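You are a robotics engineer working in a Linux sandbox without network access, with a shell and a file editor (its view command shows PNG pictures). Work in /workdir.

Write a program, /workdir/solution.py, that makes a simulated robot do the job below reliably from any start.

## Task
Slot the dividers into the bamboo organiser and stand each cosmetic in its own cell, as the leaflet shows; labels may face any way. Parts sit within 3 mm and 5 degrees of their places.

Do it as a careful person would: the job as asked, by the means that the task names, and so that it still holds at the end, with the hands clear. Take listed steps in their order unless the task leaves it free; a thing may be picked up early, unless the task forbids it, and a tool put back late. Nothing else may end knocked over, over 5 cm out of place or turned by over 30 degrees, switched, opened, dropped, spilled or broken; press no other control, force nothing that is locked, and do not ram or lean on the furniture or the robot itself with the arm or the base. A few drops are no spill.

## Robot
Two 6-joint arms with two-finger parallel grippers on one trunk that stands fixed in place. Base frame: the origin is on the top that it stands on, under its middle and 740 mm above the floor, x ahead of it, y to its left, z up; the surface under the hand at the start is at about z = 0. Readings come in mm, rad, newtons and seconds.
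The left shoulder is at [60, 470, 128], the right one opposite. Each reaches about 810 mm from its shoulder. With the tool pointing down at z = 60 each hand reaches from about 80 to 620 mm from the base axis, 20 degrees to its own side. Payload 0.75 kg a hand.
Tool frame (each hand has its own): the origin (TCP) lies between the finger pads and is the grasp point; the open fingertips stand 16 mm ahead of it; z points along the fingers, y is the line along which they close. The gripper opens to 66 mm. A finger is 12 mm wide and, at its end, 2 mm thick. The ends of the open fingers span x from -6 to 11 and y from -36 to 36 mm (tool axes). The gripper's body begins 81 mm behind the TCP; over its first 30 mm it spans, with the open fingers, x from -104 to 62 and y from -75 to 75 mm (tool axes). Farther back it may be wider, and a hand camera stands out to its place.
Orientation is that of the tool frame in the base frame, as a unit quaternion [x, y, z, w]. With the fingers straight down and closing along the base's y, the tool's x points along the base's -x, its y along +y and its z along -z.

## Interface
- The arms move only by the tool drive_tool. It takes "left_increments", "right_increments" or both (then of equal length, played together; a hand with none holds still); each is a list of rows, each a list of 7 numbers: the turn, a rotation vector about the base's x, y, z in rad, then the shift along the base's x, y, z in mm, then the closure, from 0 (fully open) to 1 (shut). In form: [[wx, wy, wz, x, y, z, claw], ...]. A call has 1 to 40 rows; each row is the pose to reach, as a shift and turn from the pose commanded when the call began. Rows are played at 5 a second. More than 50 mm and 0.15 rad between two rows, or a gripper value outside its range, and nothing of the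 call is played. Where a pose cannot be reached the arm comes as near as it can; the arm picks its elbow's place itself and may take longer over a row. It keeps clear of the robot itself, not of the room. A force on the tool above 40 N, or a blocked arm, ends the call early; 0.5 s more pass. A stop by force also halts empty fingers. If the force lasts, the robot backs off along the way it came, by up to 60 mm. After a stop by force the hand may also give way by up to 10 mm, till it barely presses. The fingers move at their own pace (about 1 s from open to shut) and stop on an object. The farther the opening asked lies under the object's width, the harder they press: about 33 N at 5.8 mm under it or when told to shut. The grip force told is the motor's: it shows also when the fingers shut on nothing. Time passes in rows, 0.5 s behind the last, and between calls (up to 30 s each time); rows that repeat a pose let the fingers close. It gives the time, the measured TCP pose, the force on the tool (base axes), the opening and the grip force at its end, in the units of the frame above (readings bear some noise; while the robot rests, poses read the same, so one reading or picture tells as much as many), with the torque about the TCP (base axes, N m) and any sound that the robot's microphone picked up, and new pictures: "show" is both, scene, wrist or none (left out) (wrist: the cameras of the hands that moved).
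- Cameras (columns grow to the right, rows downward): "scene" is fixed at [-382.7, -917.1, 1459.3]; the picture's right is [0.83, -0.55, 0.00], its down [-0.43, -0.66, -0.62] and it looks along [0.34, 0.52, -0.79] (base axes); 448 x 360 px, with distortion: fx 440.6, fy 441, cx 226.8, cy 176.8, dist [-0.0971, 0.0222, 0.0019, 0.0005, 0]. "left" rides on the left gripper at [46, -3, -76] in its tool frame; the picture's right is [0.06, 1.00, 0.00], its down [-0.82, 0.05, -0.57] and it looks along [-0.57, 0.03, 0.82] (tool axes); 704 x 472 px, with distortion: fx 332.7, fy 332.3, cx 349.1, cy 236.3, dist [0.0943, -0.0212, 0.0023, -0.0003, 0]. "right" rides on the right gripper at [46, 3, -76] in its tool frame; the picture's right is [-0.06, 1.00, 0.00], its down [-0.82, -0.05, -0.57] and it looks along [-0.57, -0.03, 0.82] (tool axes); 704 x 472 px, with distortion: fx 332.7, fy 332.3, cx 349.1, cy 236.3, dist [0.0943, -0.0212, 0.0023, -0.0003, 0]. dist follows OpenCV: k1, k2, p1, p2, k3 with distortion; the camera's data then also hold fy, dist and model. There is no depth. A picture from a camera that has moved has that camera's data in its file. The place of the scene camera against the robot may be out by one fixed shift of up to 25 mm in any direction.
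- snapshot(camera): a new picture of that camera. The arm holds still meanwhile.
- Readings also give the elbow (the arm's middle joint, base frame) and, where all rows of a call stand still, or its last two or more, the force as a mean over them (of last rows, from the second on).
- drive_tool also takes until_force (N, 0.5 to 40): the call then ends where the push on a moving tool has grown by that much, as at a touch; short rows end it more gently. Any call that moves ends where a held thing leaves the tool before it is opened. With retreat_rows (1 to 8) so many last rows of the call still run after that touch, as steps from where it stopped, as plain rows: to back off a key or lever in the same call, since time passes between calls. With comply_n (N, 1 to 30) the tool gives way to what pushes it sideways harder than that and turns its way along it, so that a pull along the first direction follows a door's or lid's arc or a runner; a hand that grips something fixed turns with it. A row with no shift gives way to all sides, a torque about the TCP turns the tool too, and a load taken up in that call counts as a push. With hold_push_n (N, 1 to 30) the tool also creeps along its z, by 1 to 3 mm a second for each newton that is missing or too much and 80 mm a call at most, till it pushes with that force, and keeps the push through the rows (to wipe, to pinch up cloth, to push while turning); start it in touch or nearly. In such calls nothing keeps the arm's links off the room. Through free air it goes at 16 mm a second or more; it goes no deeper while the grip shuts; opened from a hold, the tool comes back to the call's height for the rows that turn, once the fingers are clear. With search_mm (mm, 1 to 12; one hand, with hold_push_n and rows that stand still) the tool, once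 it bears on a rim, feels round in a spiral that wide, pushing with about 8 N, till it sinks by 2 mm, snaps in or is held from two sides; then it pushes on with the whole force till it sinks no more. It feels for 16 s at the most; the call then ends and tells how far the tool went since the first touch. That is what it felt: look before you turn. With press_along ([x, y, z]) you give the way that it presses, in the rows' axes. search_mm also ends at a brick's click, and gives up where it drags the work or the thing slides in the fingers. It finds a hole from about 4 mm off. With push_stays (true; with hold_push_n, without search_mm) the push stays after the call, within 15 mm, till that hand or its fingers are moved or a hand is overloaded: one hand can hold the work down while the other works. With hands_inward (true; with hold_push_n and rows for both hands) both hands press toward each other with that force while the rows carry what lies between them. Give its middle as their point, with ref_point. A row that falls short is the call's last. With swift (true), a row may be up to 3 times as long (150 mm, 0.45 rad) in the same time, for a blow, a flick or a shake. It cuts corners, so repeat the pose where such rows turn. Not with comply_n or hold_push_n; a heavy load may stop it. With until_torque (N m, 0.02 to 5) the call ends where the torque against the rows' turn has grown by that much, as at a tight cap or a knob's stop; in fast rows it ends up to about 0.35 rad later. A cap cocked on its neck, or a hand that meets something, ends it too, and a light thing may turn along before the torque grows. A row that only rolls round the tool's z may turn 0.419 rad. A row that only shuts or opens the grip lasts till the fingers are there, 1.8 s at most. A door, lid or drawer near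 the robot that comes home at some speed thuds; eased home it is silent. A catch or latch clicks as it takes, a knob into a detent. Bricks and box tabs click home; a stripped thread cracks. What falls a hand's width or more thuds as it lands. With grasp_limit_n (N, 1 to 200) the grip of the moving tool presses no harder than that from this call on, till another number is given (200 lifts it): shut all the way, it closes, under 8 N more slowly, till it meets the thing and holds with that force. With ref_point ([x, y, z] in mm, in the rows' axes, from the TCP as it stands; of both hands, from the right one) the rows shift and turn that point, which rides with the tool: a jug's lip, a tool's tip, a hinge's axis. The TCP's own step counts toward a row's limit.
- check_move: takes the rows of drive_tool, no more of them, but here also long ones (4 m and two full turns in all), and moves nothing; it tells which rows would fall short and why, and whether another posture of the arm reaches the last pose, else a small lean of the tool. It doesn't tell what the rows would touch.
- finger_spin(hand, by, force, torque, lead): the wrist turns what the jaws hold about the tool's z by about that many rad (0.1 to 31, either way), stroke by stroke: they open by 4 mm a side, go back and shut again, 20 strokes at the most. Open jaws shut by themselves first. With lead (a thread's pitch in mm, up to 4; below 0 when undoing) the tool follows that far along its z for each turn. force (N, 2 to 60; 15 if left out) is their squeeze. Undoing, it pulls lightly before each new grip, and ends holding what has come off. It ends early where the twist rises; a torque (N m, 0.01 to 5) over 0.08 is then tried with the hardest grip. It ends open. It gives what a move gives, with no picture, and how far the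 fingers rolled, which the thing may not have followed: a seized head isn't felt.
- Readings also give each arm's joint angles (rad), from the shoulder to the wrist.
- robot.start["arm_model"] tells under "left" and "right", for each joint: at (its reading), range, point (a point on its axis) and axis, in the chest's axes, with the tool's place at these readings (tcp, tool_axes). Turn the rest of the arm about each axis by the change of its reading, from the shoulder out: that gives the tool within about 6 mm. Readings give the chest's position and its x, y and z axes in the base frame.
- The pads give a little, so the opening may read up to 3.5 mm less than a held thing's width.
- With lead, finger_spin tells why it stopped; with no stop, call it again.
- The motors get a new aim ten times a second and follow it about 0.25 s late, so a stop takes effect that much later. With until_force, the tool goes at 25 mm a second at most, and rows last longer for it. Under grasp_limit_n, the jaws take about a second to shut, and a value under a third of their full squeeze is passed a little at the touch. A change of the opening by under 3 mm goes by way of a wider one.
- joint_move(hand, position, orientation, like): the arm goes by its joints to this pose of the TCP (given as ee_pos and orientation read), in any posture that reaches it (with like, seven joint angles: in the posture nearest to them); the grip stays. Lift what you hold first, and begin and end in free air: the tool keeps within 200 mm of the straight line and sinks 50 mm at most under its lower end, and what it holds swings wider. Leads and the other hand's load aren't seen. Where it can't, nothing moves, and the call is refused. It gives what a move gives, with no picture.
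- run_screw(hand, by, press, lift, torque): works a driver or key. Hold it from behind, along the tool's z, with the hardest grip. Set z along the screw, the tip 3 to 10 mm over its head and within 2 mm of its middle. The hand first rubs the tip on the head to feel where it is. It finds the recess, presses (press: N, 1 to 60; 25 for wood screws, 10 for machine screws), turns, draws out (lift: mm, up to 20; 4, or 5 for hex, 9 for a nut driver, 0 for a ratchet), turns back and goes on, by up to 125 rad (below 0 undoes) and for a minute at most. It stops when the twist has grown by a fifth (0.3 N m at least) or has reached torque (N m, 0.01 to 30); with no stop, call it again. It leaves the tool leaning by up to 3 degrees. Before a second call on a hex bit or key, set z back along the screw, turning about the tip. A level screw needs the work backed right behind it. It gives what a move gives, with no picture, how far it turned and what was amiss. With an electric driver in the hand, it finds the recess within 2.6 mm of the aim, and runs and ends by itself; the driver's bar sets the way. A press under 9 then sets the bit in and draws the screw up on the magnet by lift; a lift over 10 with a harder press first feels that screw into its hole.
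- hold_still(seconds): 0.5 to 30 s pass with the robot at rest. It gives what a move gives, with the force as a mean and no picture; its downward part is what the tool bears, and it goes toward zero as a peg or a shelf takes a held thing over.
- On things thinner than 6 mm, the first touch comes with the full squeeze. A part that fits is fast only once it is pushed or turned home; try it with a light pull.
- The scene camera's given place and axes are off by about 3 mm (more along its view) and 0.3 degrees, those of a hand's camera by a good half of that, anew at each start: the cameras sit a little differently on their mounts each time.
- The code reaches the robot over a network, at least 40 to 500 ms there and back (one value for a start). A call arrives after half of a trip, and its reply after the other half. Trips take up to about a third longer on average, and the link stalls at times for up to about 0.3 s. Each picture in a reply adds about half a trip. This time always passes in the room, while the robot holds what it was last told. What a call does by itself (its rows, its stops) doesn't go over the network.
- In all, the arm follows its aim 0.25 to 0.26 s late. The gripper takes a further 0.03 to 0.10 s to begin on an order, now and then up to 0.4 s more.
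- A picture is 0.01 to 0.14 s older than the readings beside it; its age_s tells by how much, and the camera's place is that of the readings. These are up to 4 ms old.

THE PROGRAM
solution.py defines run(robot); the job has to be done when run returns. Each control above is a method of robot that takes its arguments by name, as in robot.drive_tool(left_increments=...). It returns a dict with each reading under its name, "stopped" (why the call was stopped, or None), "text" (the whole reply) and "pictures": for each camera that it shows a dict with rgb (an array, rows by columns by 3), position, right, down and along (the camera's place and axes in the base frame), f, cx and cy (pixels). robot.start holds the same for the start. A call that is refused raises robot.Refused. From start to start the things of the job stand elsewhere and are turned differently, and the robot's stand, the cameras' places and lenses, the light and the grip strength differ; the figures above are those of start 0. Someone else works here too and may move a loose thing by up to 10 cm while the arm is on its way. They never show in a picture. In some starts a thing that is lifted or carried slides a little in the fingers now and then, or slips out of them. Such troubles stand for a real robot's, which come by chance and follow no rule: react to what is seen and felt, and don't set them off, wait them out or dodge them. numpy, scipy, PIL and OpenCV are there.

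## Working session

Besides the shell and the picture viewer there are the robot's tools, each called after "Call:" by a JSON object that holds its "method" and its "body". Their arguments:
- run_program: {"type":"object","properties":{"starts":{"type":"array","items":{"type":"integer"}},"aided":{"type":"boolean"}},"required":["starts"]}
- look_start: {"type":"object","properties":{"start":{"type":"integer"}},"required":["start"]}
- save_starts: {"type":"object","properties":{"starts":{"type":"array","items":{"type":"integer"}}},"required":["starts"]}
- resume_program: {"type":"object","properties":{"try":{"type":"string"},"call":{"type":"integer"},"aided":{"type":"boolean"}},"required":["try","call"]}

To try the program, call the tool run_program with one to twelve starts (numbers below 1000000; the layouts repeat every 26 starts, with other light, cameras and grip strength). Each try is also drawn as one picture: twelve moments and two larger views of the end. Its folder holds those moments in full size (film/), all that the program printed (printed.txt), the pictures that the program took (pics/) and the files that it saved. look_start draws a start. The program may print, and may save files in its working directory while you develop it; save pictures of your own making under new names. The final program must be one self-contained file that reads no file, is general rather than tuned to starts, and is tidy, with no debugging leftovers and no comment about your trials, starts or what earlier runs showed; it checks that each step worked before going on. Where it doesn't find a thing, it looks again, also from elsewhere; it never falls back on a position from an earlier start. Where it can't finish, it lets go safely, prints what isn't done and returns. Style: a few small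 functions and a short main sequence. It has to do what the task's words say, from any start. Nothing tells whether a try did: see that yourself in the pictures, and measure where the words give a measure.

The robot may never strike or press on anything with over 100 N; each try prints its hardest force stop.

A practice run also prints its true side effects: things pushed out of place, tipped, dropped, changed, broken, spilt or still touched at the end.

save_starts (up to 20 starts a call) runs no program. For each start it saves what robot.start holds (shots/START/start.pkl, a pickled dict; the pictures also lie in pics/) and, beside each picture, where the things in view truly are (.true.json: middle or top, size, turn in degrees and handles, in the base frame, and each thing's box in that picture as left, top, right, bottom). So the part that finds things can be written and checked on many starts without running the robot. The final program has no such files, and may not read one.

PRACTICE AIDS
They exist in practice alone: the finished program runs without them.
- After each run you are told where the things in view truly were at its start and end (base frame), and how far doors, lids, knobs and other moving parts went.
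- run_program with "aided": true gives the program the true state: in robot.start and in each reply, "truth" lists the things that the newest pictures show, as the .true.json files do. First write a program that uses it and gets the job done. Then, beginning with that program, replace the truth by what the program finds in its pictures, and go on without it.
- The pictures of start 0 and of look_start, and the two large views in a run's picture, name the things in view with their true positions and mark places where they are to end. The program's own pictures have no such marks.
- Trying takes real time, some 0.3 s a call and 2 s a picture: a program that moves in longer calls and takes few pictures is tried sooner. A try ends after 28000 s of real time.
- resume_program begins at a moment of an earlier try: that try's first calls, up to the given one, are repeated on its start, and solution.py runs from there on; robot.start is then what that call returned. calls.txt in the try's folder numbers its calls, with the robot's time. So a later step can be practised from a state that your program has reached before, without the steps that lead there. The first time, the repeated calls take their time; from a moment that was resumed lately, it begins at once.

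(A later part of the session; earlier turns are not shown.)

```bash
cd /workdir; cat src/a_core.py src/b_arm.py src/c_vision.py src/d_kit.py
```

```text
"""Build the make-up organiser as its leaflet shows: dividers first, then the cosmetics row by row.

Lengths are in mm. A pose is a 4 x 4 matrix in the base frame; most helpers take stacks of them.
"""
from collections import namedtuple
from copy import copy
from itertools import islice, product

import cv2
import numpy as np
from numpy.linalg import inv, norm
from scipy.optimize import least_squares
from scipy.spatial.transform import Rotation


class Trouble(Exception):
    """A step did not work out."""


# ---------------------------------------------------------------- poses

def shift(x=0.0, y=0.0, z=0.0):
    x, y, z = np.broadcast_arrays(x, y, z)
    pose = np.tile(np.eye(4), x.shape + (1, 1))
    pose[..., :3, 3] = np.stack([x, y, z], -1)
    return pose


def turn(axis, angle):
    i, j = {"x": (1, 2), "y": (2, 0), "z": (0, 1)}[axis]
    pose = np.tile(np.eye(4), np.shape(angle) + (1, 1))
    pose[..., i, i] = pose[..., j, j] = np.cos(angle)
    pose[..., j, i], pose[..., i, j] = np.sin(angle), -np.sin(angle)
    return pose


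def flat(x, y, yaw, z=0.0):
    return shift(x, y, z) @ turn("z", yaw)


def twist(step):
    """The pose of a rotation vector followed by a shift."""
    step = np.asarray(step, float)
    pose = shift(*np.moveaxis(step[..., 3:], -1, 0))
    pose[..., :3, :3] = Rotation.from_rotvec(step[..., :3].reshape(-1, 3)).as_matrix().reshape(step.shape[:-1] + (3, 3))
    return pose


def step_between(start, end):
    """Rotation vector and shift, in base axes, that lead from one pose to another."""
    rotation = Rotation.from_matrix(end[:3, :3] @ start[:3, :3].T).as_rotvec()
    return np.r_[rotation, end[:3, 3] - start[:3, 3]]


def stepped(pose, step):
    moved = twist(step)
    moved[:3, :3], moved[:3, 3] = moved[:3, :3] @ pose[:3, :3], pose[:3, 3] + step[3:]
    return moved


def carry(pose, points):
    return np.asarray(points, float) @ np.swapaxes(pose[..., :3, :3], -1, -2) + pose[..., None, :3, 3]


def rings(*radii, count):
    """The origin, then points in circles around it."""
    angles = np.linspace(0, 2 * np.pi, count, endpoint=False)
    return np.vstack([(0, 0), *(radius * np.c_[np.cos(angles), np.sin(angles)] for radius in radii)])


def unit(vectors):
    return vectors / (norm(vectors, axis=-1, keepdims=True) + 1e-12)


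deg = np.radians
DOWN = turn("y", np.pi)

# ---------------------------------------------------------------- arms

UPPER_ARM, FOREARM, HAND, OPENING = shift(59.55, 0, 300), 300.0, 199.7, 66.0
JOINT_LOW = np.array([-2.95, -1.7, 0.36, -2.0, 0.35, -2.95])
JOINT_HIGH = np.array([2.95, 1.17, 2.95, 2.0, 2.13, 2.95])
FRICTION = np.array([0.0052, 0.0128, 0.0075, 0.002, 0.002, 0.0055])
LEVER = np.array([200.0, 200.0, 200.0, 1.0, 1.0, 1.0])
# How far an arm may differ from its readings: joint offsets, then the seats of its base, its hand and its camera.
ARM_DOUBT = np.r_[0.015, 0.007, 0.005, 0.04, 0.03, 0.04, 0.005, 0.005, 1e-4, 2, 2, 3,
                  0.002, 0.002, 1e-4, 0.8, 0.8, 1.2, 0.003, 0.003, 0.003, 1.5, 1.5, 2.5]


class Arm:
    """One arm. Joint angles are always the motors' readings; poses are true ones unless called as read."""

    def __init__(self, robot, side):
        self.robot, self.side, self.sign = robot, side, 1 if side == "right" else -1
        self.shoulder, self.error, self.closure = shift(60, -470 * self.sign, 128), np.zeros(24), 0.0
        self.read(robot.start)
        self.mount = inv(self.as_read(self.q)) @ camera_pose(robot.start["pictures"][side])
        self.aim = self.as_read(self.q - self.sag(self.q))

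    def links(self, q, error=None):
        """Poses of the elbow, the wrist and the tool."""
        error = self.error if error is None else error
        q, sign, base = np.moveaxis(q + error[..., :6], -1, 0), self.sign, self.shoulder @ twist(error[..., 6:12])
        elbow = base @ turn("z", sign * q[0]) @ turn("y", q[1]) @ UPPER_ARM @ turn("y", q[2])
        wrist = elbow @ shift(z=FOREARM) @ turn("z", sign * q[3]) @ turn("y", q[4])
        return elbow, wrist, wrist @ turn("z", sign * q[5]) @ shift(z=HAND) @ twist(error[..., 12:18])

    def tool_at(self, q):
        return self.links(q)[2]

    def as_read(self, q):
        return self.links(q, np.zeros(24))[2]

    @property
    def tool(self):
        return self.tool_at(self.q)

    def is_at(self, tool):
        return norm(step_between(tool, self.tool) * LEVER) < 30

    def joints_for(self, tool):
        tool = inv(self.shoulder @ twist(self.error[6:12])) @ tool @ inv(twist(self.error[12:18]))
        x, y, z = np.moveaxis(tool[..., :3, 3] - HAND * tool[..., :3, 2], -1, 0)
        upper, crank = norm(UPPER_ARM[:3, 3]), np.arctan2(UPPER_ARM[0, 3], UPPER_ARM[2, 3])
        bend = np.arccos(np.clip((x * x + y * y + z * z - upper ** 2 - FOREARM ** 2) / (2 * upper * FOREARM), -1, 1))
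        waist = np.arctan2(y, x)
        lean = np.arctan2(np.hypot(x, y), z) - np.arctan2(FOREARM * np.sin(bend), upper + FOREARM * np.cos(bend))
        rest = turn("y", -lean - bend) @ turn("z", -waist) @ tool
        return np.stack([self.sign * waist, lean - crank, bend + crank,
                         self.sign * np.arctan2(rest[..., 1, 2], rest[..., 0, 2]),
                         np.arccos(np.clip(rest[..., 2, 2], -1, 1)),
                         self.sign * np.arctan2(rest[..., 2, 1], -rest[..., 2, 0])], -1) - self.error[:6]

    def sag(self, q):
        """How far the soft joints give under the arm's own weight."""
        outward = [np.cos(q[0]), self.sign * np.sin(q[0]), 0]
        elbow, wrist, tool = ((link - self.shoulder)[:3, 3] @ outward for link in self.links(q, np.zeros(24)))
        outer = 0.45 * (elbow + wrist) + 0.5 * wrist + 0.4 * tool
        return np.array([0, 2.7e-5 * (0.4 * elbow + outer), 1.9e-5 * (outer - 1.8 * elbow), 0, 0, 0])

    def read(self, reply):
        tool = shift(*reply[self.side + "_ee_pos"])
        tool[:3, :3] = Rotation.from_quat(reply[self.side + "_orientation"]).as_matrix()
        self.q = np.delete(reply[self.side + "_joint angles"], 2)
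        self.refine(tool)
        self.gap, self.force = reply[self.side + "_finger_gap"], np.array(reply[self.side + "_force"])

    def refine(self, tool):
        """Correct the coarse joint angles by the finer reading of the tool's pose."""
        here = self.as_read(self.q)
        slopes = np.array([step_between(here, near) for near in self.as_read(self.q + 1e-4 * np.eye(6))]) * LEVER / 1e-4
        self.q = self.q + np.linalg.solve(slopes @ slopes.T + 1e4 * np.eye(6), slopes @ (step_between(here, tool) * LEVER))

    def look(self):
        picture = self.robot.snapshot(camera=self.side)["pictures"][self.side]
        self.refine(camera_pose(picture) @ inv(self.mount))
        return View(self, picture)

    def send(self, aims, closure, **options):
        """Play commanded poses; raises Trouble if the robot ends the call early."""
        steps = [(a, step_between(a, b)) for a, b in zip([self.aim, *aims], aims)]
        counts = [int(max(norm(step[:3]) / 0.14, norm(step[3:]) / 45)) + 1 for _, step in steps]
        aims = [stepped(a, step * k / count) for (a, step), count in zip(steps, counts) for k in range(1, count + 1)]
        for first in range(0, len(aims), 40):
            part = aims[first:first + 40]
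            rows = [[*map(float, step_between(self.aim, aim)), float(closure)] for aim in part]
            reply = self.robot.drive_tool(**{self.side + "_increments": rows}, **options)
            self.read(reply)
            self.aim, self.closure = part[-1], closure
            if reply["stopped"] or "out of reach" in reply["text"]:
                self.aim = self.as_read(self.q - self.sag(self.q))
                raise Trouble(f"the {self.side} arm stopped short ({reply['stopped'] or 'out of reach'})")

    def follow(self, path, pace=30.0, learn=0.5):
        """Go through joint angles at pace mm a row, pushing through the joints' friction and then easing off.

        The share learn of the miss at the end is put down to an error in the commanded pose.
        """
        corners = np.vstack([self.q, path])
        fine = np.vstack([corners[:1], *(np.linspace(a, b, 11)[1:] for a, b in zip(corners, corners[1:]))])
        travel = norm(np.diff(self.tool_at(fine)[:, :3, 3], axis=0), axis=1)
        length = np.r_[0, np.cumsum(np.maximum(travel, 270 * norm(np.diff(fine, axis=0), axis=1)) + 1e-9)]
        stops = np.linspace(0, length[-1], int(length[-1] / pace) + 2)
        way = np.stack([np.interp(stops, length, angles) for angles in fine.T], 1)
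        goals = list(zip(way[1:], FRICTION * np.clip(np.diff(way, axis=0) / 0.001, -1, 1)))
        goals += [goals[-1]] * 2 + [(way[-1], 0)]
        self.send([self.as_read(q - self.sag(q) + push) for q, push in goals], self.closure)
        miss = step_between(self.as_read(way[-1]), self.as_read(self.q))
        self.aim = stepped(self.aim, learn * miss * min(1, 4 / norm(miss * LEVER)))

    def glide(self, goal, pace=15.0, learn=0.5):
        """Go straight to a tool pose."""
        step = step_between(self.tool, goal)
        count = int(norm(step * LEVER) / 15) + 1
        self.follow(self.joints_for(np.array([stepped(self.tool, step * k / count) for k in range(1, count + 1)])), pace, learn)

    def settle(self, goal, within, tip=np.eye(4), depth=1.8):
        """Bring the tip of what the hand holds to where the goal has it. The wrist, which sticks least, does the fine work."""
        for _ in range(7):
            miss = step_between(self.tool @ tip, goal @ tip)
            if abs(miss[5]) > depth or norm(miss[3:5]) > 3.5 or norm(miss[:3]) > 0.03:
                self.glide(goal)
            elif norm(miss[3:5]) > within:
                weights, turns = np.array([25, 25, 80, 1, 1, 0.3]), np.eye(6)[3:]
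                slopes = np.array([step_between(self.tool @ tip, near @ tip) for near in self.tool_at(self.q + 1e-4 * turns)]) / 1e-4
                self.follow([self.q + np.linalg.lstsq((slopes * weights).T, miss * weights, rcond=None)[0] @ turns])
            else:
                return

    def set_gap(self, gap, **options):
        """Open or shut the fingers without moving the hand."""
        self.send([self.aim] * 2, np.clip(1 - gap / OPENING, 0, 1), **options)


def slack(q):
    """How far joint angles stay inside their useful range."""
    return np.minimum(q - JOINT_LOW, JOINT_HIGH - q).min(-1)
# ---------------------------------------------------------------- pictures

# A finger as its camera sees it, in the tool's frame with y counted from the pad.
FINGER = np.array([(-25.7, 6.8, -50.5), (-1.2, 0, 16.6), (9.1, 0, 16.8), (12.3, 11.1, -2.8),
                   (15.5, 22, -22), (32.5, 60, -53.5), (0, 60, -90), (-33, 9, -70)])


def camera_pose(picture):
    pose = shift(*picture["position"])
    pose[:3, :3] = Rotation.from_matrix(np.transpose([picture[axis] for axis in ("right", "down", "along")])).as_matrix()
    return pose


class View:
    """A picture from a hand's camera, with the arm's state when it was taken."""

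    def __init__(self, arm, picture):
        self.arm, self.q, self.gap = arm, arm.q, arm.gap
        self.mount = inv(arm.as_read(arm.q)) @ camera_pose(picture)
        self.rgb, self.dist = np.asarray(picture["rgb"], np.float32), picture["dist"]
        self.focus, self.centre = np.array([picture["f"], picture["fy"]]), np.array([picture["cx"], picture["cy"]])
        self.align()

    def align(self):
        """Place the camera, and mask the fingers, by what is known of the arm."""
        self.camera, self.tool = self.camera_for(self.arm.error), self.arm.tool_at(self.q)
        self.free = np.ones(self.rgb.shape[:2], np.uint8)
        for finger in self.fingers():
            rim = np.linspace(finger, np.roll(finger, -1, 0), 8, axis=1).reshape(-1, 3)
            cv2.fillPoly(self.free, [self.project(carry(self.tool, rim)).astype(np.int32)], 0)
        self.free = cv2.erode(self.free, np.ones((9, 9)), borderType=cv2.BORDER_CONSTANT, borderValue=0)

    def fingers(self):
        return [(FINGER + (0, self.gap / 2, 0)) * (1, side, 1) for side in (-1, 1)]

    def camera_for(self, error):
        return self.arm.links(self.q, error)[2] @ self.mount @ twist(error[..., 18:])

    def pixels(self, points):
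        """Project points of the camera's frame; those far outside its view land far outside the picture."""
        depth = np.maximum(points[..., 2], 0.6 * np.hypot(points[..., 0], points[..., 1]) + 1e-3)
        x, y = points[..., 0] / depth, points[..., 1] / depth
        (k1, k2, p1, p2), r = self.dist[:4], x * x + y * y
        gain = 1 + k1 * r + k2 * r * r + 2 * (p1 * y + p2 * x)
        return np.stack([x * gain + p2 * r, y * gain + p1 * r], -1) * self.focus + self.centre

    def project(self, points):
        return self.pixels(carry(inv(self.camera), points))

    def shows(self, points):
        """Which points of the camera's frame are in the picture and clear of the fingers."""
        return sample(self.free, self.pixels(points)) > 0

    def covers(self, place):
        """Whether the picture shows anything close above a place."""
        return self.shows(carry(inv(self.camera), place + np.mgrid[-20:21:40, -20:21:40, 0:61:30].reshape(3, -1).T)).any()


def sample(image, pixels):
    """Interpolated values of an image at any array of pixels; zero outside it."""
    count = pixels.size // 2
    grid = np.zeros((count // 1024 + 1, 1024, 2), np.float32)
    grid.reshape(-1, 2)[:count] = pixels.reshape(-1, 2)
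    values = cv2.remap(image, grid, None, cv2.INTER_LINEAR)
    return values.reshape(-1, *image.shape[2:])[:count].reshape(pixels.shape[:-1] + image.shape[2:])


# ---------------------------------------------------------------- fitting outlines
# An outline is a list of marks; a mark is three points: on the edge, a little along it, a little inside.

def edge(start, end, inward, step=5.0):
    start, end = np.array(start, float), np.array(end, float)
    count = int(norm(end - start) / step) + 1
    points = start + (end - start) * ((np.arange(count) + 0.5) / count)[:, None]
    return np.stack([points, points + 0.1 * unit(end - start), points + 0.1 * np.array(inward)], 1)


def rectangle(half_x, half_y, z, sense=1, step=5.0):
    return np.vstack([edge((k * half_x, -half_y, z), (k * half_x, half_y, z), (-k * sense, 0, 0), step) for k in (-1, 1)]
                     + [edge((-half_x, k * half_y, z), (half_x, k * half_y, z), (0, -k * sense, 0), step) for k in (-1, 1)])


def placed(pose, outline):
    return carry(pose, outline.reshape(-1, 3)).reshape(pose.shape[:-2] + outline.shape)


def woodiness(colours):
    return colours @ np.array([1.0, 0.0, -0.5], np.float32)


def any_change(colours):
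    return norm(colours, axis=-1) * 0.7


def find_edges(view, marks, reach, contrast):
    """For each mark: its normal, how far along that the nearest edge lies, how strong this is, and the mark's relative length."""
    at, ahead, inside = np.moveaxis(view.pixels(marks), 1, 0)
    along, length = unit(ahead - at), norm(ahead - at, axis=1)
    normal = along[:, ::-1] * [-1, 1]
    normal *= np.sign(((inside - at) * normal).sum(1))[:, None]
    steps = np.arange(-reach - 1, reach + 1.1, 0.5)
    strip = at[:, None, None] + steps[:, None, None] * normal[:, None, None] + np.arange(-2, 3)[:, None] * along[:, None, None]
    profile = sample(view.rgb, strip).mean(2)
    rise, steps = contrast(profile[:, 4:] - profile[:, :-4]), steps[2:-2]
    peak = np.argmax(rise * np.exp(-0.5 * (steps / reach) ** 2), 1)
    inner = np.clip(peak, 1, len(steps) - 2)
    before, top, after = (rise[np.arange(len(at)), inner + k] for k in (-1, 0, 1))
    miss = steps[inner] + 0.25 * np.clip((before - after) / np.minimum(before - 2 * top + after, -1e-6), -2, 2)
    return normal, miss, np.clip((top - 5) / 20, 0, 1) * (peak == inner), length * len(length) / (length.sum() + 1e-9)


def fit_edges(sights, prior, spread, reaches, contrast, start=None):
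    """Fit parameters to the edges in pictures, looking ever nearer. Returns them, their doubt and the share of edges met.

    A sight is (view, outline, used, shows): outline maps stacks of the used parameters to marks in the
    camera's frame, and shows tells which of their points can be seen.
    """
    spread = np.asarray(spread, float)
    state = np.zeros(len(prior)) if start is None else (start - prior) / spread
    for reach in reaches:
        parts = []
        for view, outline, used, shows in sights:
            marks = outline((prior + state * spread)[used] + np.eye(len(used) + 1, len(used), -1) * 1e-3 * spread[used])
            marks = marks[:, shows(marks[0, :, 0])]
            normal, *found = find_edges(view, marks[0], reach, contrast)
            at, slope = view.pixels(marks[:, :, 0]), np.zeros((len(normal), len(prior)))
            slope[:, used] = ((at[1:] - at[0]) * normal).sum(-1).T * 1e3
            parts.append((slope, *found))
        slope, miss, strength, length = map(np.concatenate, zip(*parts))
        step, noise = np.zeros(len(prior)), 0.25 * reach + 0.3
        for width in (2, 1.4, 1, 1):
            trust = strength * length / (1 + ((miss - slope @ step) / (width * noise)) ** 2) ** 2 / noise ** 2
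            firmness = slope.T @ (slope * trust[:, None]) + np.eye(len(prior))
            step = np.linalg.solve(firmness, slope.T @ (trust * miss) - state)
        state = state + step
    met = length * (strength > 0.15) * (np.abs(miss - slope @ step) < 1.2)
    shares = [part.sum() / (len(part) + 5) for part in np.split(met, np.cumsum([len(part[0]) for part in parts])[:-1])]
    return prior + state * spread, np.sqrt(np.diag(inv(firmness))) * spread, np.array(shares)
# ---------------------------------------------------------------- the organiser and the calibration

FELT, FLOOR, RIM, PITCH = 8.0, 16.0, 48.0, 44.0
TRAY_OUTLINE = np.vstack([rectangle(72.1, 94.1, RIM), rectangle(63.9, 85.9, RIM, -1)])
BOARD_OUTLINE = rectangle(139.2, 359.4, 7.4, -1)


def spot_tray(view):
    """Search a picture for the organiser's rim; returns its rough pose in the camera's frame."""
    across = np.arange(-300, 300, 2.0)
    grid = np.stack(np.broadcast_arrays(across, across[:, None], RIM), -1)
    x, y = np.abs(np.meshgrid(np.arange(-80, 81, 2.0), np.arange(-102, 103, 2.0)))
    depth = np.maximum(x - 68, y - 90)
    template = ((np.abs(depth) <= 4) - 0.5 * (np.abs(depth) <= 10)).astype(np.float32)
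    wood, best = woodiness(view.rgb) * view.free, (-np.inf, None)
    for plane in flat(320, 0, deg(np.arange(-15, 16, 3.0))[:, None], np.arange(-30, 31, 10.0)).reshape(-1, 4, 4):
        rectified = sample(wood, view.project(carry(plane, grid)))
        _, score, _, (column, row) = cv2.minMaxLoc(cv2.matchTemplate(rectified, template, cv2.TM_CCORR))
        if score > best[0]:
            best = score, plane @ shift(across[column] + 80, across[row] + 102)
    return inv(view.camera) @ best[1]


def lock_on(view):
    """The organiser's pose in the camera's frame, or None if the picture does not show it."""
    rough = spot_tray(view) @ shift(z=RIM)
    sight = view, lambda p: placed(rough @ twist(p) @ shift(z=-RIM), TRAY_OUTLINE), np.arange(6), view.shows
    step, _, share = fit_edges([sight], np.zeros(6), [0.06] * 3 + [10] * 3, (10, 7, 5, 3, 2), woodiness)
    note("lock", view.arm.side, step, share)
    return rough @ twist(step) @ shift(z=-RIM) if share[0] > 0.6 else None


def finger_sight(view, used):
    """The fingers' own edges, which tell how the camera sits on the hand."""
    marks = np.vstack([np.vstack([edge(0.6 * a + 0.4 * b, b, (0, -a[1], 0), 4), edge(b, c, (0, -a[1], 0), 3), edge(c, d, (30, 0, 0), 4)])
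                       for a, b, c, d, *_ in view.fingers()])
    return view, lambda p: placed(inv(view.arm.mount @ twist(p)), marks), used, lambda points: np.full(len(points), True)


def calibrate(arms, views):
    """Find how both arms differ from their readings, along with the poses of the organiser and its board."""
    prior = np.r_[np.zeros(48), 320, 0, 0, 20, 0, 0]
    spread = np.r_[ARM_DOUBT, ARM_DOUBT, 200, 200, 0.2, 3, 3, 0.01]

    def sight(view):
        def outline(p):
            tray = inv(view.camera_for(p[:, :24])) @ flat(*p[:, 24:27].T)
            return np.concatenate([placed(tray, TRAY_OUTLINE), placed(tray @ flat(*p[:, 27:].T), BOARD_OUTLINE)], 1)
        return view, outline, np.r_[24 * arms.index(view.arm) + np.arange(24), 48:54], view.shows

    def first_lock(arm):
        for view in views:
            if view.arm is arm and (pose := lock_on(view)) is not None:
                return sight(view), placed(pose, TRAY_OUTLINE)[::20, 0]
        raise Trouble(f"the {arm.side} camera does not find the organiser")

    def mismatch(state):
        p = prior + state * spread
        return np.r_[np.ravel([outline(p[None, used])[0, ::20, 0][:len(rim)] - rim for (_, outline, used, _), rim in locks]), state]

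    locks = [first_lock(arm) for arm in arms]
    start = prior + least_squares(mismatch, np.zeros(54)).x * spread
    sights = [sight(view) for view in views] + [finger_sight(view, 24 * arms.index(view.arm) + np.arange(18, 24)) for view in views]
    found, doubt, shares = fit_edges(sights, prior, spread, (14, 12, 10, 7, 5, 3, 2, 2), woodiness, start)
    note("calibration", np.degrees(found[[0, 1, 2, 3, 4, 5, 24, 25, 26, 27, 28, 29]]), found[48:], shares)
    for arm, error in zip(arms, found[:48].reshape(2, 24)):
        arm.error = error
    for view in views:
        view.align()
    return flat(*found[48:51]), flat(*found[48:51]) @ flat(*found[51:])
```

```bash
cd /workdir; cat src/e_things.py src/f_colour.py src/g_scene.py
```

```text
# ---------------------------------------------------------------- things

def lipstick(colour):
    return [(1, 25.4, 10.6, 10.7, "black"), (29.2, 75.6, 10.8, 10.8, colour)], (58, 48, 38)


def varnish(colour):
    return [(1.3, 29.8, 13.9, 14.3, colour), (29.8, 38.5, 14.3, 9.1, colour), (38.5, 73.6, 9.1, 7.9, "white")], (56, 49, 16)


# In the leaflet's order: rows from the back, each from the left. Each has sections (two heights, the radii
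# there and a colour) and the heights at which to grip it, the best first.
COSMETICS = {
    "primer": ([(1.1, 66.3, 15.8, 15.8, "beige"), (69.7, 99.8, 12.6, 12.4, "gold")], (82, 50)),
    "face mist": ([(1.5, 78.7, 14.8, 14.8, "teal"), (83.6, 107.7, 10.3, 9.8, "silver")], (93, 62)),
    "lip gloss": ([(1, 56.5, 10.6, 10.7, "purple"), (56.6, 97.7, 11, 10.6, "silver")], (80, 68, 45)),
    "kabuki brush": ([(1.2, 54, 14.4, 14.7, "black"), (56, 77.8, 13.6, 17.2, "brown"), (77.8, 88.7, 17.2, 10.7, "brown")], (72, 40)),
    "red lipstick": lipstick("red"), "pink lipstick": lipstick("pink"), "orange lipstick": lipstick("orange"),
    "blush stick": ([(1, 24.5, 14.4, 14.4, "white"), (27.8, 69.6, 14.4, 14.4, "white")], (52, 43, 35)),
    "blue nail varnish": varnish("blue"), "green nail varnish": varnish("green"), "yellow nail varnish": varnish("yellow")}


class Block:
    """A box-shaped thing; its pose is that of the middle of its underside."""

    def __init__(self, name, pose, size, marks=None):
        self.name, self.pose, self.half, self.height, self.marks = name, pose, np.array(size) / 2, size[2], marks

    def distance(self, points):
        beyond = np.abs(carry(inv(self.pose), points) - (0, 0, self.half[2])) - self.half
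        return norm(np.maximum(beyond, 0), axis=-1) + np.minimum(beyond.max(-1), 0)

    def outline(self, pose):
        return placed(pose, self.marks)


class Divider(Block):
    """A divider that runs along its x axis. The long ones are slotted from above, the short ones from below."""

    spins = turn("z", np.array([0, np.pi]))

    def __init__(self, kind, pose):
        length, slots, mouth, holds = (171, (-44, 0, 44), 36, (22, -22)) if kind == "long" else (127, (-22, 22), 0, (0, 42, -42))
        marks = [rectangle(length / 2, 2, z, step=4) for z in (0, 36)]
        marks = [part[np.abs(part[:, 0, :1] - slots).min(1) > 5] for part in marks]
        marks += [edge((x, -1, 36), (x, 1, 36), (-x, 0, 0), 0.7) for x in (-length / 2, length / 2)]
        for x, k in product(slots, (-1, 1)):
            marks += [edge((x + 4.4 * k, -1, mouth), (x + 4.4 * k, 1, mouth), (k, 0, 0), 1.5)]
            marks += [edge((x + 2.4 * k, y, 18), (x + 2.4 * k, y, mouth), (k, 0, 0), 4)[:-1] for y in (-2, 2)]
        marks += [edge((x, y, 0), (x, y, 36), (-x, 0, 0), 3) for x in (-length / 2, length / 2) for y in (-2, 2)]
        super().__init__(kind + " divider", pose, (length, 4, 36), np.vstack(marks))
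        self.holds = [((x, 0, 19), 4, 2.0 * (abs(x) > 30)) for x in holds]
        self.shell = np.mgrid[-1:1:21j, 0:1, 0:2:3j].reshape(3, -1).T * self.half


class Round:
    """A thing turned about its z axis; its pose is that of the middle of its foot."""

    def __init__(self, name, pose, sections):
        self.name, self.pose, self.sections = name, pose, sections
        self.profile = np.vstack([((low, lower), (high, upper)) for low, high, lower, upper, _ in sections]).T
        self.height, self.radius = self.profile.max(1)

    def distance(self, points):
        x, y, z = np.moveaxis(carry(inv(self.pose), points), -1, 0)
        off_axis, nearest = np.hypot(x, y), np.inf
        for low, high, lower, upper, _ in self.sections:
            out, past = off_axis - np.interp(z, (low, high), (lower, upper)), np.maximum(low - z, z - high)
            nearest = np.minimum(nearest, np.hypot(np.maximum(out, 0), np.maximum(past, 0)) + np.minimum(np.maximum(out, past), 0))
        return nearest


class Cosmetic(Round):
    """A bottle, stick or brush.

    A hold is a place to grip, the width there and how much less it is liked; badge spans the colour that it is known by.
    """

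    spins = turn("z", deg(np.arange(0, 360, 15.0)))

    def __init__(self, name):
        super().__init__(name, None, COSMETICS[name][0])
        self.holds = [((0, 0, z), 2 * np.interp(z + np.arange(-7, 11), *self.profile).max(), (self.height - z - 17) / 8) for z in COSMETICS[name][1]]
        self.badge, z = self.sections[name.endswith("lipstick")][:2], np.linspace(0, self.height, 9)
        self.shell = around(deg(np.arange(0, 360, 45))[:, None], np.interp(z, *self.profile), z, 0, 0, 1)[:, :, 0].reshape(-1, 3)

    def outline(self, pose):
        """Marks on the flanks and rings for a stack of poses in the camera's frame."""
        eye, marks = inv(pose)[:, :3, 3], []
        facing, away = np.arctan2(eye[:, 1:2], eye[:, :1]), np.hypot(eye[:, 1:2], eye[:, :1])
        for low, high, lower, upper, _ in self.sections:
            slope, z = (upper - lower) / (high - low), np.arange(low + 3, high - 1, 4.0)
            flank = np.arccos(np.clip((lower + slope * (eye[:, 2:] - low)) / away, -1, 1))
            marks += [around(facing + side * flank, lower + slope * (z - low), z, 0, slope, 1) for side in (-1, 1)]
            ring = facing + np.linspace(-np.pi, np.pi, 16, endpoint=False)
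            marks += [around(ring, radius, level, 1 / radius, 0, 0) for radius, level in ((lower, low), (upper, high))]
        marks = np.concatenate(marks, 1)
        return carry(pose, marks.reshape(len(pose), -1, 3)).reshape(marks.shape)


def around(angle, radius, z, *along):
    """Marks at cylinder coordinates, on edges that run along the given change of those."""
    steps = 0.1 * np.array([(0, 0, 0), along, (0, -1, 0)])
    angle, radius, z = (value[..., None] + step for value, step in zip(np.broadcast_arrays(angle, radius, z), steps.T))
    return np.stack([radius * np.cos(angle), radius * np.sin(angle), z], -1)


def clearance(things, points):
    return np.min([thing.distance(points) for thing in things] + [np.full(points.shape[:-1], 999.0)], 0)


def unhidden(eye, points, things):
    rays = points[:, None] + unit(eye - points)[:, None] * np.geomspace(2.5, 170, 20)[:, None]
    return clearance(things, rays).min(1) > -0.3


def in_sight(view, points, things):
    return view.shows(carry(inv(view.camera), points)) & unhidden(view.camera[:3, 3], points, things)


def refit(thing, views, others, spread, reaches=(4, 3, 2, 2), frame=None, quiet=False):
    """Fit a thing's pose to its edges, turning it about frame. Returns the share of them met in each picture."""
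    frame = shift(*(thing.pose @ shift(z=thing.height / 2))[:3, 3]) if frame is None else frame
    seat = inv(frame) @ thing.pose

    def sight(view):
        marks = thing.outline((inv(view.camera) @ thing.pose)[None])[0]
        seen = in_sight(view, carry(view.camera, marks[:, 0]), [thing, *others])
        return view, lambda p: thing.outline(inv(view.camera) @ frame @ twist(p) @ seat), np.arange(6), lambda _: seen

    sights = [one for one in map(sight, views) if one[3](None).sum() > 10]
    if not sights:
        return np.zeros(1)
    step, doubt, shares = fit_edges(sights, np.zeros(6), np.array(spread) + 1e-6, reaches, any_change)
    note("refit", thing.name, step * SHOW, doubt * SHOW, shares, skip=quiet)
    thing.pose = frame @ twist(step) @ seat
    return shares
# ---------------------------------------------------------------- colours

# Redness, blueness and brightness of each colour, and the spread of its brightness. The first three are backgrounds.
COLOURS = {"felt": (0.06, 0.13, 4.6, 0.35), "table": (-0.03, 0.08, 5.1, 0.25), "wall": (-0.13, 0.33, 4.6, 0.4),
           "beige": (0.2, -0.19, 4.75, 0.4), "gold": (0.28, -0.68, 4.4, 0.5), "teal": (-0.61, 0.02, 4.55, 0.4),
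           "silver": (0.03, 0.06, 4.8, 0.6), "purple": (0.33, 0.69, 4.25, 0.4), "black": (0.05, 0.07, 3.5, 0.3),
           "brown": (0.27, -0.13, 4.3, 0.4), "red": (1.2, 0.2, 4.25, 0.4), "pink": (0.52, 0.24, 5.0, 0.4),
           "orange": (0.65, -0.52, 4.6, 0.4), "white": (0.01, 0.0, 5.3, 0.45), "green": (-0.66, -0.32, 4.4, 0.4),
           "yellow": (0.15, -0.87, 4.8, 0.4), "blue": (-0.33, 0.64, 4.4, 0.4)}


def tints(view, board):
    """Redness, blueness and brightness of a picture, balanced on the felt and the table."""
    logs = np.log(view.rgb + 8)
    raw = np.dstack([logs[..., 0] - logs[..., 1], logs[..., 2] - logs[..., 1], logs.mean(2)])
    x, y = np.mgrid[-300:200:6, -420:420:6].reshape(2, -1)
    felt = (np.abs(x) < 140) & (np.abs(y) < 360)
    ground = carry(inv(view.camera) @ board, np.c_[x, y, FELT * felt])
    cast = sample(raw, view.pixels(ground)) - np.where(felt[:, None], (0.06, 0.13, 4.72), (-0.03, 0.08, 5.21))
    raw -= np.median(np.vstack([cast[view.shows(ground)], (0, -0.06, -0.3)]), 0).astype(np.float32)
    raw[view.rgb.min(2) > 235, :2] = 0
    return raw


def covered(view, blocks):
    """Which pixels of the halved picture look toward the blocks."""
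    mask = np.zeros(np.array(view.free.shape) // 2, np.uint8)
    for block in blocks:
        points = carry(inv(view.camera) @ block.pose, np.mgrid[-1:1:15j, -1:1:15j, 0:2:5j].reshape(3, -1).T * block.half)
        if (points[:, 2] > 10).any():
            cv2.fillConvexPoly(mask, cv2.convexHull(np.int32(view.pixels(points[points[:, 2] > 10]) / 2)), 1)
    return mask > 0


def likeness(view, board, backdrops):
    """For each pixel of the halved picture, how much it looks like each colour; it counts less on the backdrops."""
    red, blue, light = np.moveaxis(cv2.pyrDown(view.tints), -1, 0)
    odds = []
    for a, b, level, spread in COLOURS.values():
        strength = float(np.hypot(a, b))
        fade, hue = ((red - a) * a + (blue - b) * b) / strength, (red * b - blue * a) / strength
        widths = 0.25 * strength + 0.025, 0.08 * strength + 0.035, spread
        odds.append(np.exp(-0.5 * sum((miss / width) ** 2 for miss, width in zip((fade, hue, light - level), widths))) / float(np.prod(widths)))
    on_board = covered(view, [board])
    ground = np.where(on_board, odds[0] + 0.1 * odds[1], odds[1] + odds[2]) + 4
    weight = np.where(covered(view, backdrops), np.float32(110), np.float32(255))
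    return np.dstack([np.uint8(weight * one / (one + ground)) for one in odds])


def colour_at(thing, z):
    """The numbers of a cosmetic's colours at these heights."""
    numbers = np.array([list(COLOURS).index(section[4]) for section in thing.sections])
    return numbers[np.searchsorted([section[1] for section in thing.sections[:-1]], z)]


def colour_match(thing, poses, views, span=None):
    """How well each pose explains the pictures: the thing's colours within its outline and not beside it."""
    low, high = span or (0, thing.height)
    z = np.linspace(low + 3, high - 3, 12)
    radius = np.interp(z, *thing.profile)
    offsets, total, count = radius[:, None] * [-1, -0.6, 0.6, 1] + [-4, 0, 0, 4], np.zeros(len(poses)), 12
    for view in views:
        local = inv(view.camera) @ poses
        points, axis = carry(local, z[:, None] * [0, 0, 1]), local[:, None, :3, 2]
        side = np.cross(axis, unit(points))
        met = z - radius * (axis * unit(points)).sum(-1) / (norm(side, axis=-1) + 0.01)
        pixels = view.pixels(points[:, :, None] + unit(side)[:, :, None] * offsets[..., None])
        column, row = np.moveaxis(np.clip(pixels + 0.5, 0, np.array(view.free.shape[::-1]) - 1).astype(int), -1, 0)
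        like, seen = view.likeness[row // 2, column // 2, colour_at(thing, met)[..., None]], view.free[row, column]
        total, count = total + ((like * seen) @ [-0.6, 1, 1, -0.6]).sum(1) / 255, count + seen[..., 1:3].sum((1, 2))
    return total / count


def wrong_shade(thing, views):
    """By how much a cosmetic's own colour is too faint, or fainter than that of another of its kind."""
    kind = [Cosmetic(name) for name in COSMETICS if name.split()[1:] == thing.name.split()[1:]]
    shades = {one.name: colour_match(one, thing.pose[None], views, one.badge)[0] for one in kind}
    return max(0.12, *shades.values()) - shades[thing.name]


def ring_match(thing, views):
    """How golden the pictures are where a cosmetic's ring should be; this tells the ends of a plain one apart."""
    level, yellow = (thing.sections[0][1] + thing.sections[1][0]) / 2, [0.0]
    for view in views:
        local = inv(view.camera) @ thing.pose
        facing = np.arctan2(*inv(local)[[1, 0], 3])
        points = carry(local, around(facing + np.linspace(-1, 1, 9), thing.sections[0][3], level, 0, 0, 1)[:, 0])
        yellow += list(-sample(view.tints, view.pixels(points[view.shows(points)]))[:, 1])
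    return np.mean(np.clip(yellow, 0, 0.25))


def colour_votes(views, spots):
    """How much the pictures agree that a patch of each colour is at each spot."""
    votes, voters = np.zeros((*spots.shape[:-1], len(COLOURS)), np.float32), np.full(spots.shape[:-1], 2)
    for view in views:
        local = carry(inv(view.camera), spots)
        seen = view.shows(local)
        column, row = (view.pixels(local[seen]) / 2).astype(int).T
        patches = cv2.morphologyEx(view.likeness, cv2.MORPH_OPEN, np.ones((5, 5)))
        votes[seen] += patches[row, column] - 0.8 * cv2.blur(patches, (41, 41))[row, column]
        voters += seen
    return votes / voters[..., None]


def peaks(spots, votes, count, apart=35):
    """The spots with the most votes, well apart."""
    for _ in range(count):
        best = spots[np.unravel_index(votes.argmax(), votes.shape)]
        votes = np.where(norm(spots - best, axis=-1) < apart, -np.inf, votes)
        yield best
# ---------------------------------------------------------------- the scene

SURE, LIKELY = 0.85, 0.72


class Scene:
    """What is known of the table: the fixtures, and where each loose thing is."""

    def __init__(self, arms, views):
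        self.arms, (self.tray, self.board) = arms, calibrate(arms, views)
        sheet = [edge((-60, y, 0), (-60, y, 300), (0, -y / 210, 0), 10) for y in (-210, 210)] + [edge((-60, -210, 0), (-60, 210, 0), (0, 0, 1), 10)]
        lip = np.vstack([rectangle(121, 90, 6, step=6), rectangle(114, 83, 6, -1, step=6)])
        leaflet = Block("leaflet", self.board @ shift(172, 0, 5.7) @ turn("y", deg(30)) @ shift(60), (120, 420, 300), np.vstack(sheet))
        rim = Block("tub", self.board @ shift(74, -519, 84), (242, 180, 6), lip[(np.abs(lip[:, 0, :2]) < (96, 65)).any(1)])
        for thing in leaflet, rim:
            refit(thing, views, [], (0, 0, 0.02, 4, 4, 0), (7, 5, 3, 2))
        self.backdrops = [leaflet, rim] + [Block("tub", rim.pose @ shift(z=-84), size) for size in ((228, 166, 90), (200, 140, 135))]
        self.floors = [Block("table", shift(z=-100), (4000, 4000, 100)), Block("board", self.board, (289, 730, FELT)),
                       Block("organiser", self.tray, (144, 188, FLOOR))]
        self.fixtures = self.backdrops + self.floors + [
            Block("organiser", self.tray @ shift(x, y), (144 if y else 8, 188 if x else 8, RIM)) for x, y in ((68, 0), (-68, 0), (0, 90), (0, -90))] + [
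            Block("wall", self.board @ shift(y=680), (2000, 200, 1500)), Round("trunk", shift(), [(0, 700, 52, 52, None)])] + [
            Round("shoulder", shift(60, y), [(0, 12, 105, 105, None), (12, 180, 68, 68, None)]) for y in (-470, 470)]
        self.loose = []

    def others(self, *things):
        return [other for other in self.fixtures + self.loose if other not in things]

    def partner(self, arm):
        return self.arms[arm is self.arms[0]]

    def study(self, view):
        view.tints = tints(view, self.board)
        view.likeness = likeness(view, self.floors[1], self.backdrops)
        return view

    def look(self, arm):
        return self.study(arm.look())

    def ground(self, points):
        """The height of whatever a thing would stand on there."""
        return np.max([(np.abs(carry(inv(floor.pose), points)[..., :2]) < floor.half[:2]).all(-1) * (floor.pose[2, 3] + floor.height)
                       for floor in self.floors], 0)

    def track(self, views):
        """Follow the organiser, which slides when it is nudged, with all that it holds. Returns its displacement."""
        def fit(pose, hiding):
            rim = Block("rim", flat(*pose[:2, 3], np.arctan2(pose[1, 0], pose[0, 0])), (0, 0, 2 * RIM), TRAY_OUTLINE)
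            return refit(rim, views, hiding, (0, 0, 0.01, 1.5, 1.5, 0.7), (8, 6, 4, 3, 2)).mean(), rim.pose

        found = [fit(self.tray, self.others())]
        for view in views:
            if max(share for share, _ in found) < 0.7 and view.covers(self.tray[:3, 3]) and (pose := lock_on(view)) is not None:
                found.append(fit(view.camera @ pose, []))
        share, pose = max(found, key=lambda one: one[0])
        moved = shift(z=-pose[2, 3]) @ pose @ inv(self.tray) if share > 0.45 else np.eye(4)
        for thing in self.others():
            if thing.name == "organiser" or self.contains(thing.pose):
                thing.pose = moved @ thing.pose
        self.tray = moved @ self.tray
        return moved

    def contains(self, pose):
        """Whether a thing with this pose stands in the organiser."""
        return all(np.abs((inv(self.tray) @ pose)[:3, 3] - (0, 0, FLOOR)) < (64, 86, 7))

    def confirm(self, thing, views, enough=0.5):
        """Whether the pictures show a thing at or close by where it is thought to be; if so, its pose is refined."""
        known, sway, plain, found = thing.pose, 0.03 * (leaning(thing.pose) > 0.01), isinstance(thing, Divider), []
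        for offset in rings(*(() if plain else (11, 22)), count=8):
            thing.pose = shift(*offset) @ known
            share = refit(thing, views, self.others(thing), (sway, sway, 0.03, 2.5, 2.5, 30 * sway), (8, 6, 4, 3, 2), quiet=True).mean()
            found.append((share + (0.2 if plain else colour_match(thing, thing.pose[None], views)[0]) - 0.1 * offset.any(), thing.pose, share))
            if found[-1][0] > 1.05:
                break
        sureness, pose, share = max(found, key=lambda one: one[0])
        note("confirm", thing.name, sureness, share, found[0][0], step_between(known, pose) * SHOW)
        thing.pose = pose if sureness > enough else known
        return sureness > enough

    def grounded(self, thing, poses):
        """The poses of a cosmetic let down to the ground, and made upright where they nearly are."""
        middle = shift(z=thing.height / 2)
        upright = shift(*(poses @ middle)[:, :3, 3].T) @ inv(middle)
        poses = np.where(leaning(poses)[:, None, None] < deg(12), upright, poses)
        rings = carry(poses, np.r_[0, thing.profile[0, 1:]][:, None] * [0, 0, 1])
        return shift(z=(self.ground(rings) + thing.profile[1] * np.sin(leaning(poses))[:, None] - rings[..., 2]).max(1)) @ poses

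    def best_pose(self, thing, poses, views):
        """The pose that best matches a cosmetic's colours, after some rounds of shaking the best of the given ones."""
        chance, middle, others = np.random.default_rng(0), shift(z=thing.height / 2), self.others(thing)
        for size in 0.7 ** np.arange(6):
            poses = self.grounded(thing, poses)
            room = clearance(others, carry(poses, np.linspace(10, thing.height - 10, 5)[:, None] * [0, 0, 1])).min(1)
            scores = colour_match(thing, poses, views) - 0.02 * np.maximum(7 - room, 0)
            best = poses[scores.argmax()]
            sway = 0.2 * (leaning(best) > 0.01)
            shakes = chance.normal(size=(80, 6)) * [sway, sway, 0, 5, 5, 5] * size * (np.arange(80) > 0)[:, None]
            poses = best @ middle @ twist(shakes) @ inv(middle)
        return scores.max(), best

    def pin_down(self, thing, views):
        """Fit a cosmetic to its edges, trying it turned and either end up unless it stands. Returns how sure the fit is."""
        starts, spread, found = thing.pose[None], (0, 0, 0, 3, 3, 0), []
        if leaning(thing.pose) > 0.01:
            ends = np.array([np.eye(4), shift(z=thing.height) @ turn("x", np.pi)])
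            hub = shift(*(thing.pose @ shift(z=np.mean(thing.badge)))[:3, 3])
            turned = hub @ turn("z", np.arange(-2, 3) / 4) @ inv(hub) @ thing.pose
            starts, spread = (turned[:, None, None] @ ends[:, None] @ shift(z=[-4.0, 0, 4])).reshape(-1, 4, 4), (0.1, 0.1, 0.1, 3, 3, 1.5)
        scores = colour_match(thing, starts, views)
        for thing.pose in starts[scores > scores.max() - 0.2]:
            share = refit(thing, views, self.others(thing), spread, (6, 4, 3, 2)).mean()
            found.append((share + 0.5 * colour_match(thing, thing.pose[None], views)[0], ring_match(thing, views), thing.pose))
        sureness, _, thing.pose = max(found, key=lambda one: one[0] + 2 * one[1])
        note("pin", thing.name, len(found), sureness, wrong_shade(thing, views))
        return sureness - 4 * wrong_shade(thing, views)

    def find_cosmetic(self, thing, spots, votes, views):
        """Look for a cosmetic, standing, lying or leaning, at the spots that have its colour. Returns how sure it is."""
        levels = np.flatnonzero(spots[0, 0, :, 2] < thing.height)
        standing = votes[:, :, levels, colour_at(thing, spots[0, 0, levels, 2] - FELT / 2)].sum(-1)
        low, high = thing.badge
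        attitudes = turn("z", deg(np.arange(0, 360, 20.0)))[:, None] @ turn("y", deg([25, 45, 65, 90]))
        seats = (attitudes[:, :, None] @ shift(z=-np.linspace(low + 6, high - 6, 4))).reshape(-1, 4, 4)
        found = []
        for upright, fallen in zip(peaks(spots[:, :, 0], standing, 8), peaks(spots[:, :, :6], votes[:, :, :6, colour_at(thing, low + 1)], 8)):
            for spot, poses in (upright, shift(*upright)[None]), (fallen, shift(*fallen) @ seats):
                near = [view for view in views if view.covers(spot)]
                thing.pose = self.best_pose(thing, poses, near)[1]
                found.append((self.pin_down(thing, near), thing.pose))
                if found[-1][0] > SURE:
                    break
            sureness, thing.pose = max(found, key=lambda one: one[0])
            if sureness > SURE:
                break
        votes[thing.distance(spots) < 4] = 0
        return sureness

    def find_cosmetics(self, things, views):
        """Search the whole table for these cosmetics, the plain-coloured ones last. Returns those that are not seen."""
        self.loose = [thing for thing in self.loose if thing not in things]
        spots = np.moveaxis(np.mgrid[20:680:6.0, -540:480:6, 12:100:8], 0, -1)
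        votes, missing = colour_votes(views, spots) * (clearance(self.others(), spots) > 3)[..., None], []
        for thing in sorted(things, key=lambda one: one.sections[1][4] in ("gold", "brown") or one.sections[0][4] == "white"):
            (self.loose if self.find_cosmetic(thing, spots, votes, views) > LIKELY else missing).append(thing)
        return missing

    def find_dividers(self, views):
        """The dividers that stand on the board, the long ones first."""
        across, along = np.arange(-150, 150.0), np.arange(-370, 370.0)
        grid = carry(self.board, np.stack(np.broadcast_arrays(across, along[:, None], FELT + 32), -1))
        wood, seen = 0, 0.5
        for view in views:
            pixels = view.project(grid)
            warmth = np.clip((view.tints[..., 0] - view.tints[..., 1] - 0.1) / 0.3, 0, 1)
            wood, seen = wood + sample(warmth * view.free, pixels), seen + sample(view.free, pixels)
        wood, found = np.float32((wood / seen) ** 3 * (clearance(self.fixtures, grid) > 15)), []
        for kind, length in [("long", 171)] * 2 + [("short", 127)] * 3:
            score = 1.3 * cv2.blur(wood, (5, length)) - 0.3 * cv2.blur(wood, (5, length + 30))
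            row, column = np.unravel_index(score.argmax(), score.shape)
            wood[:, max(column - 15, 0):column + 16] = 0
            found.append(Divider(kind, self.board @ flat(across[column], along[row], deg(90), FELT)))
        for thing in found:
            if refit(thing, views, found + self.fixtures, (0, 0, 0.02, 2, 5, 0), (6, 4, 3, 2, 2)).mean() < 0.35:
                raise Trouble(f"a {thing.name} is not to be seen")
        return found


def leaning(pose):
    return np.arccos(np.clip(pose[..., 2, 2], -1, 1))
```

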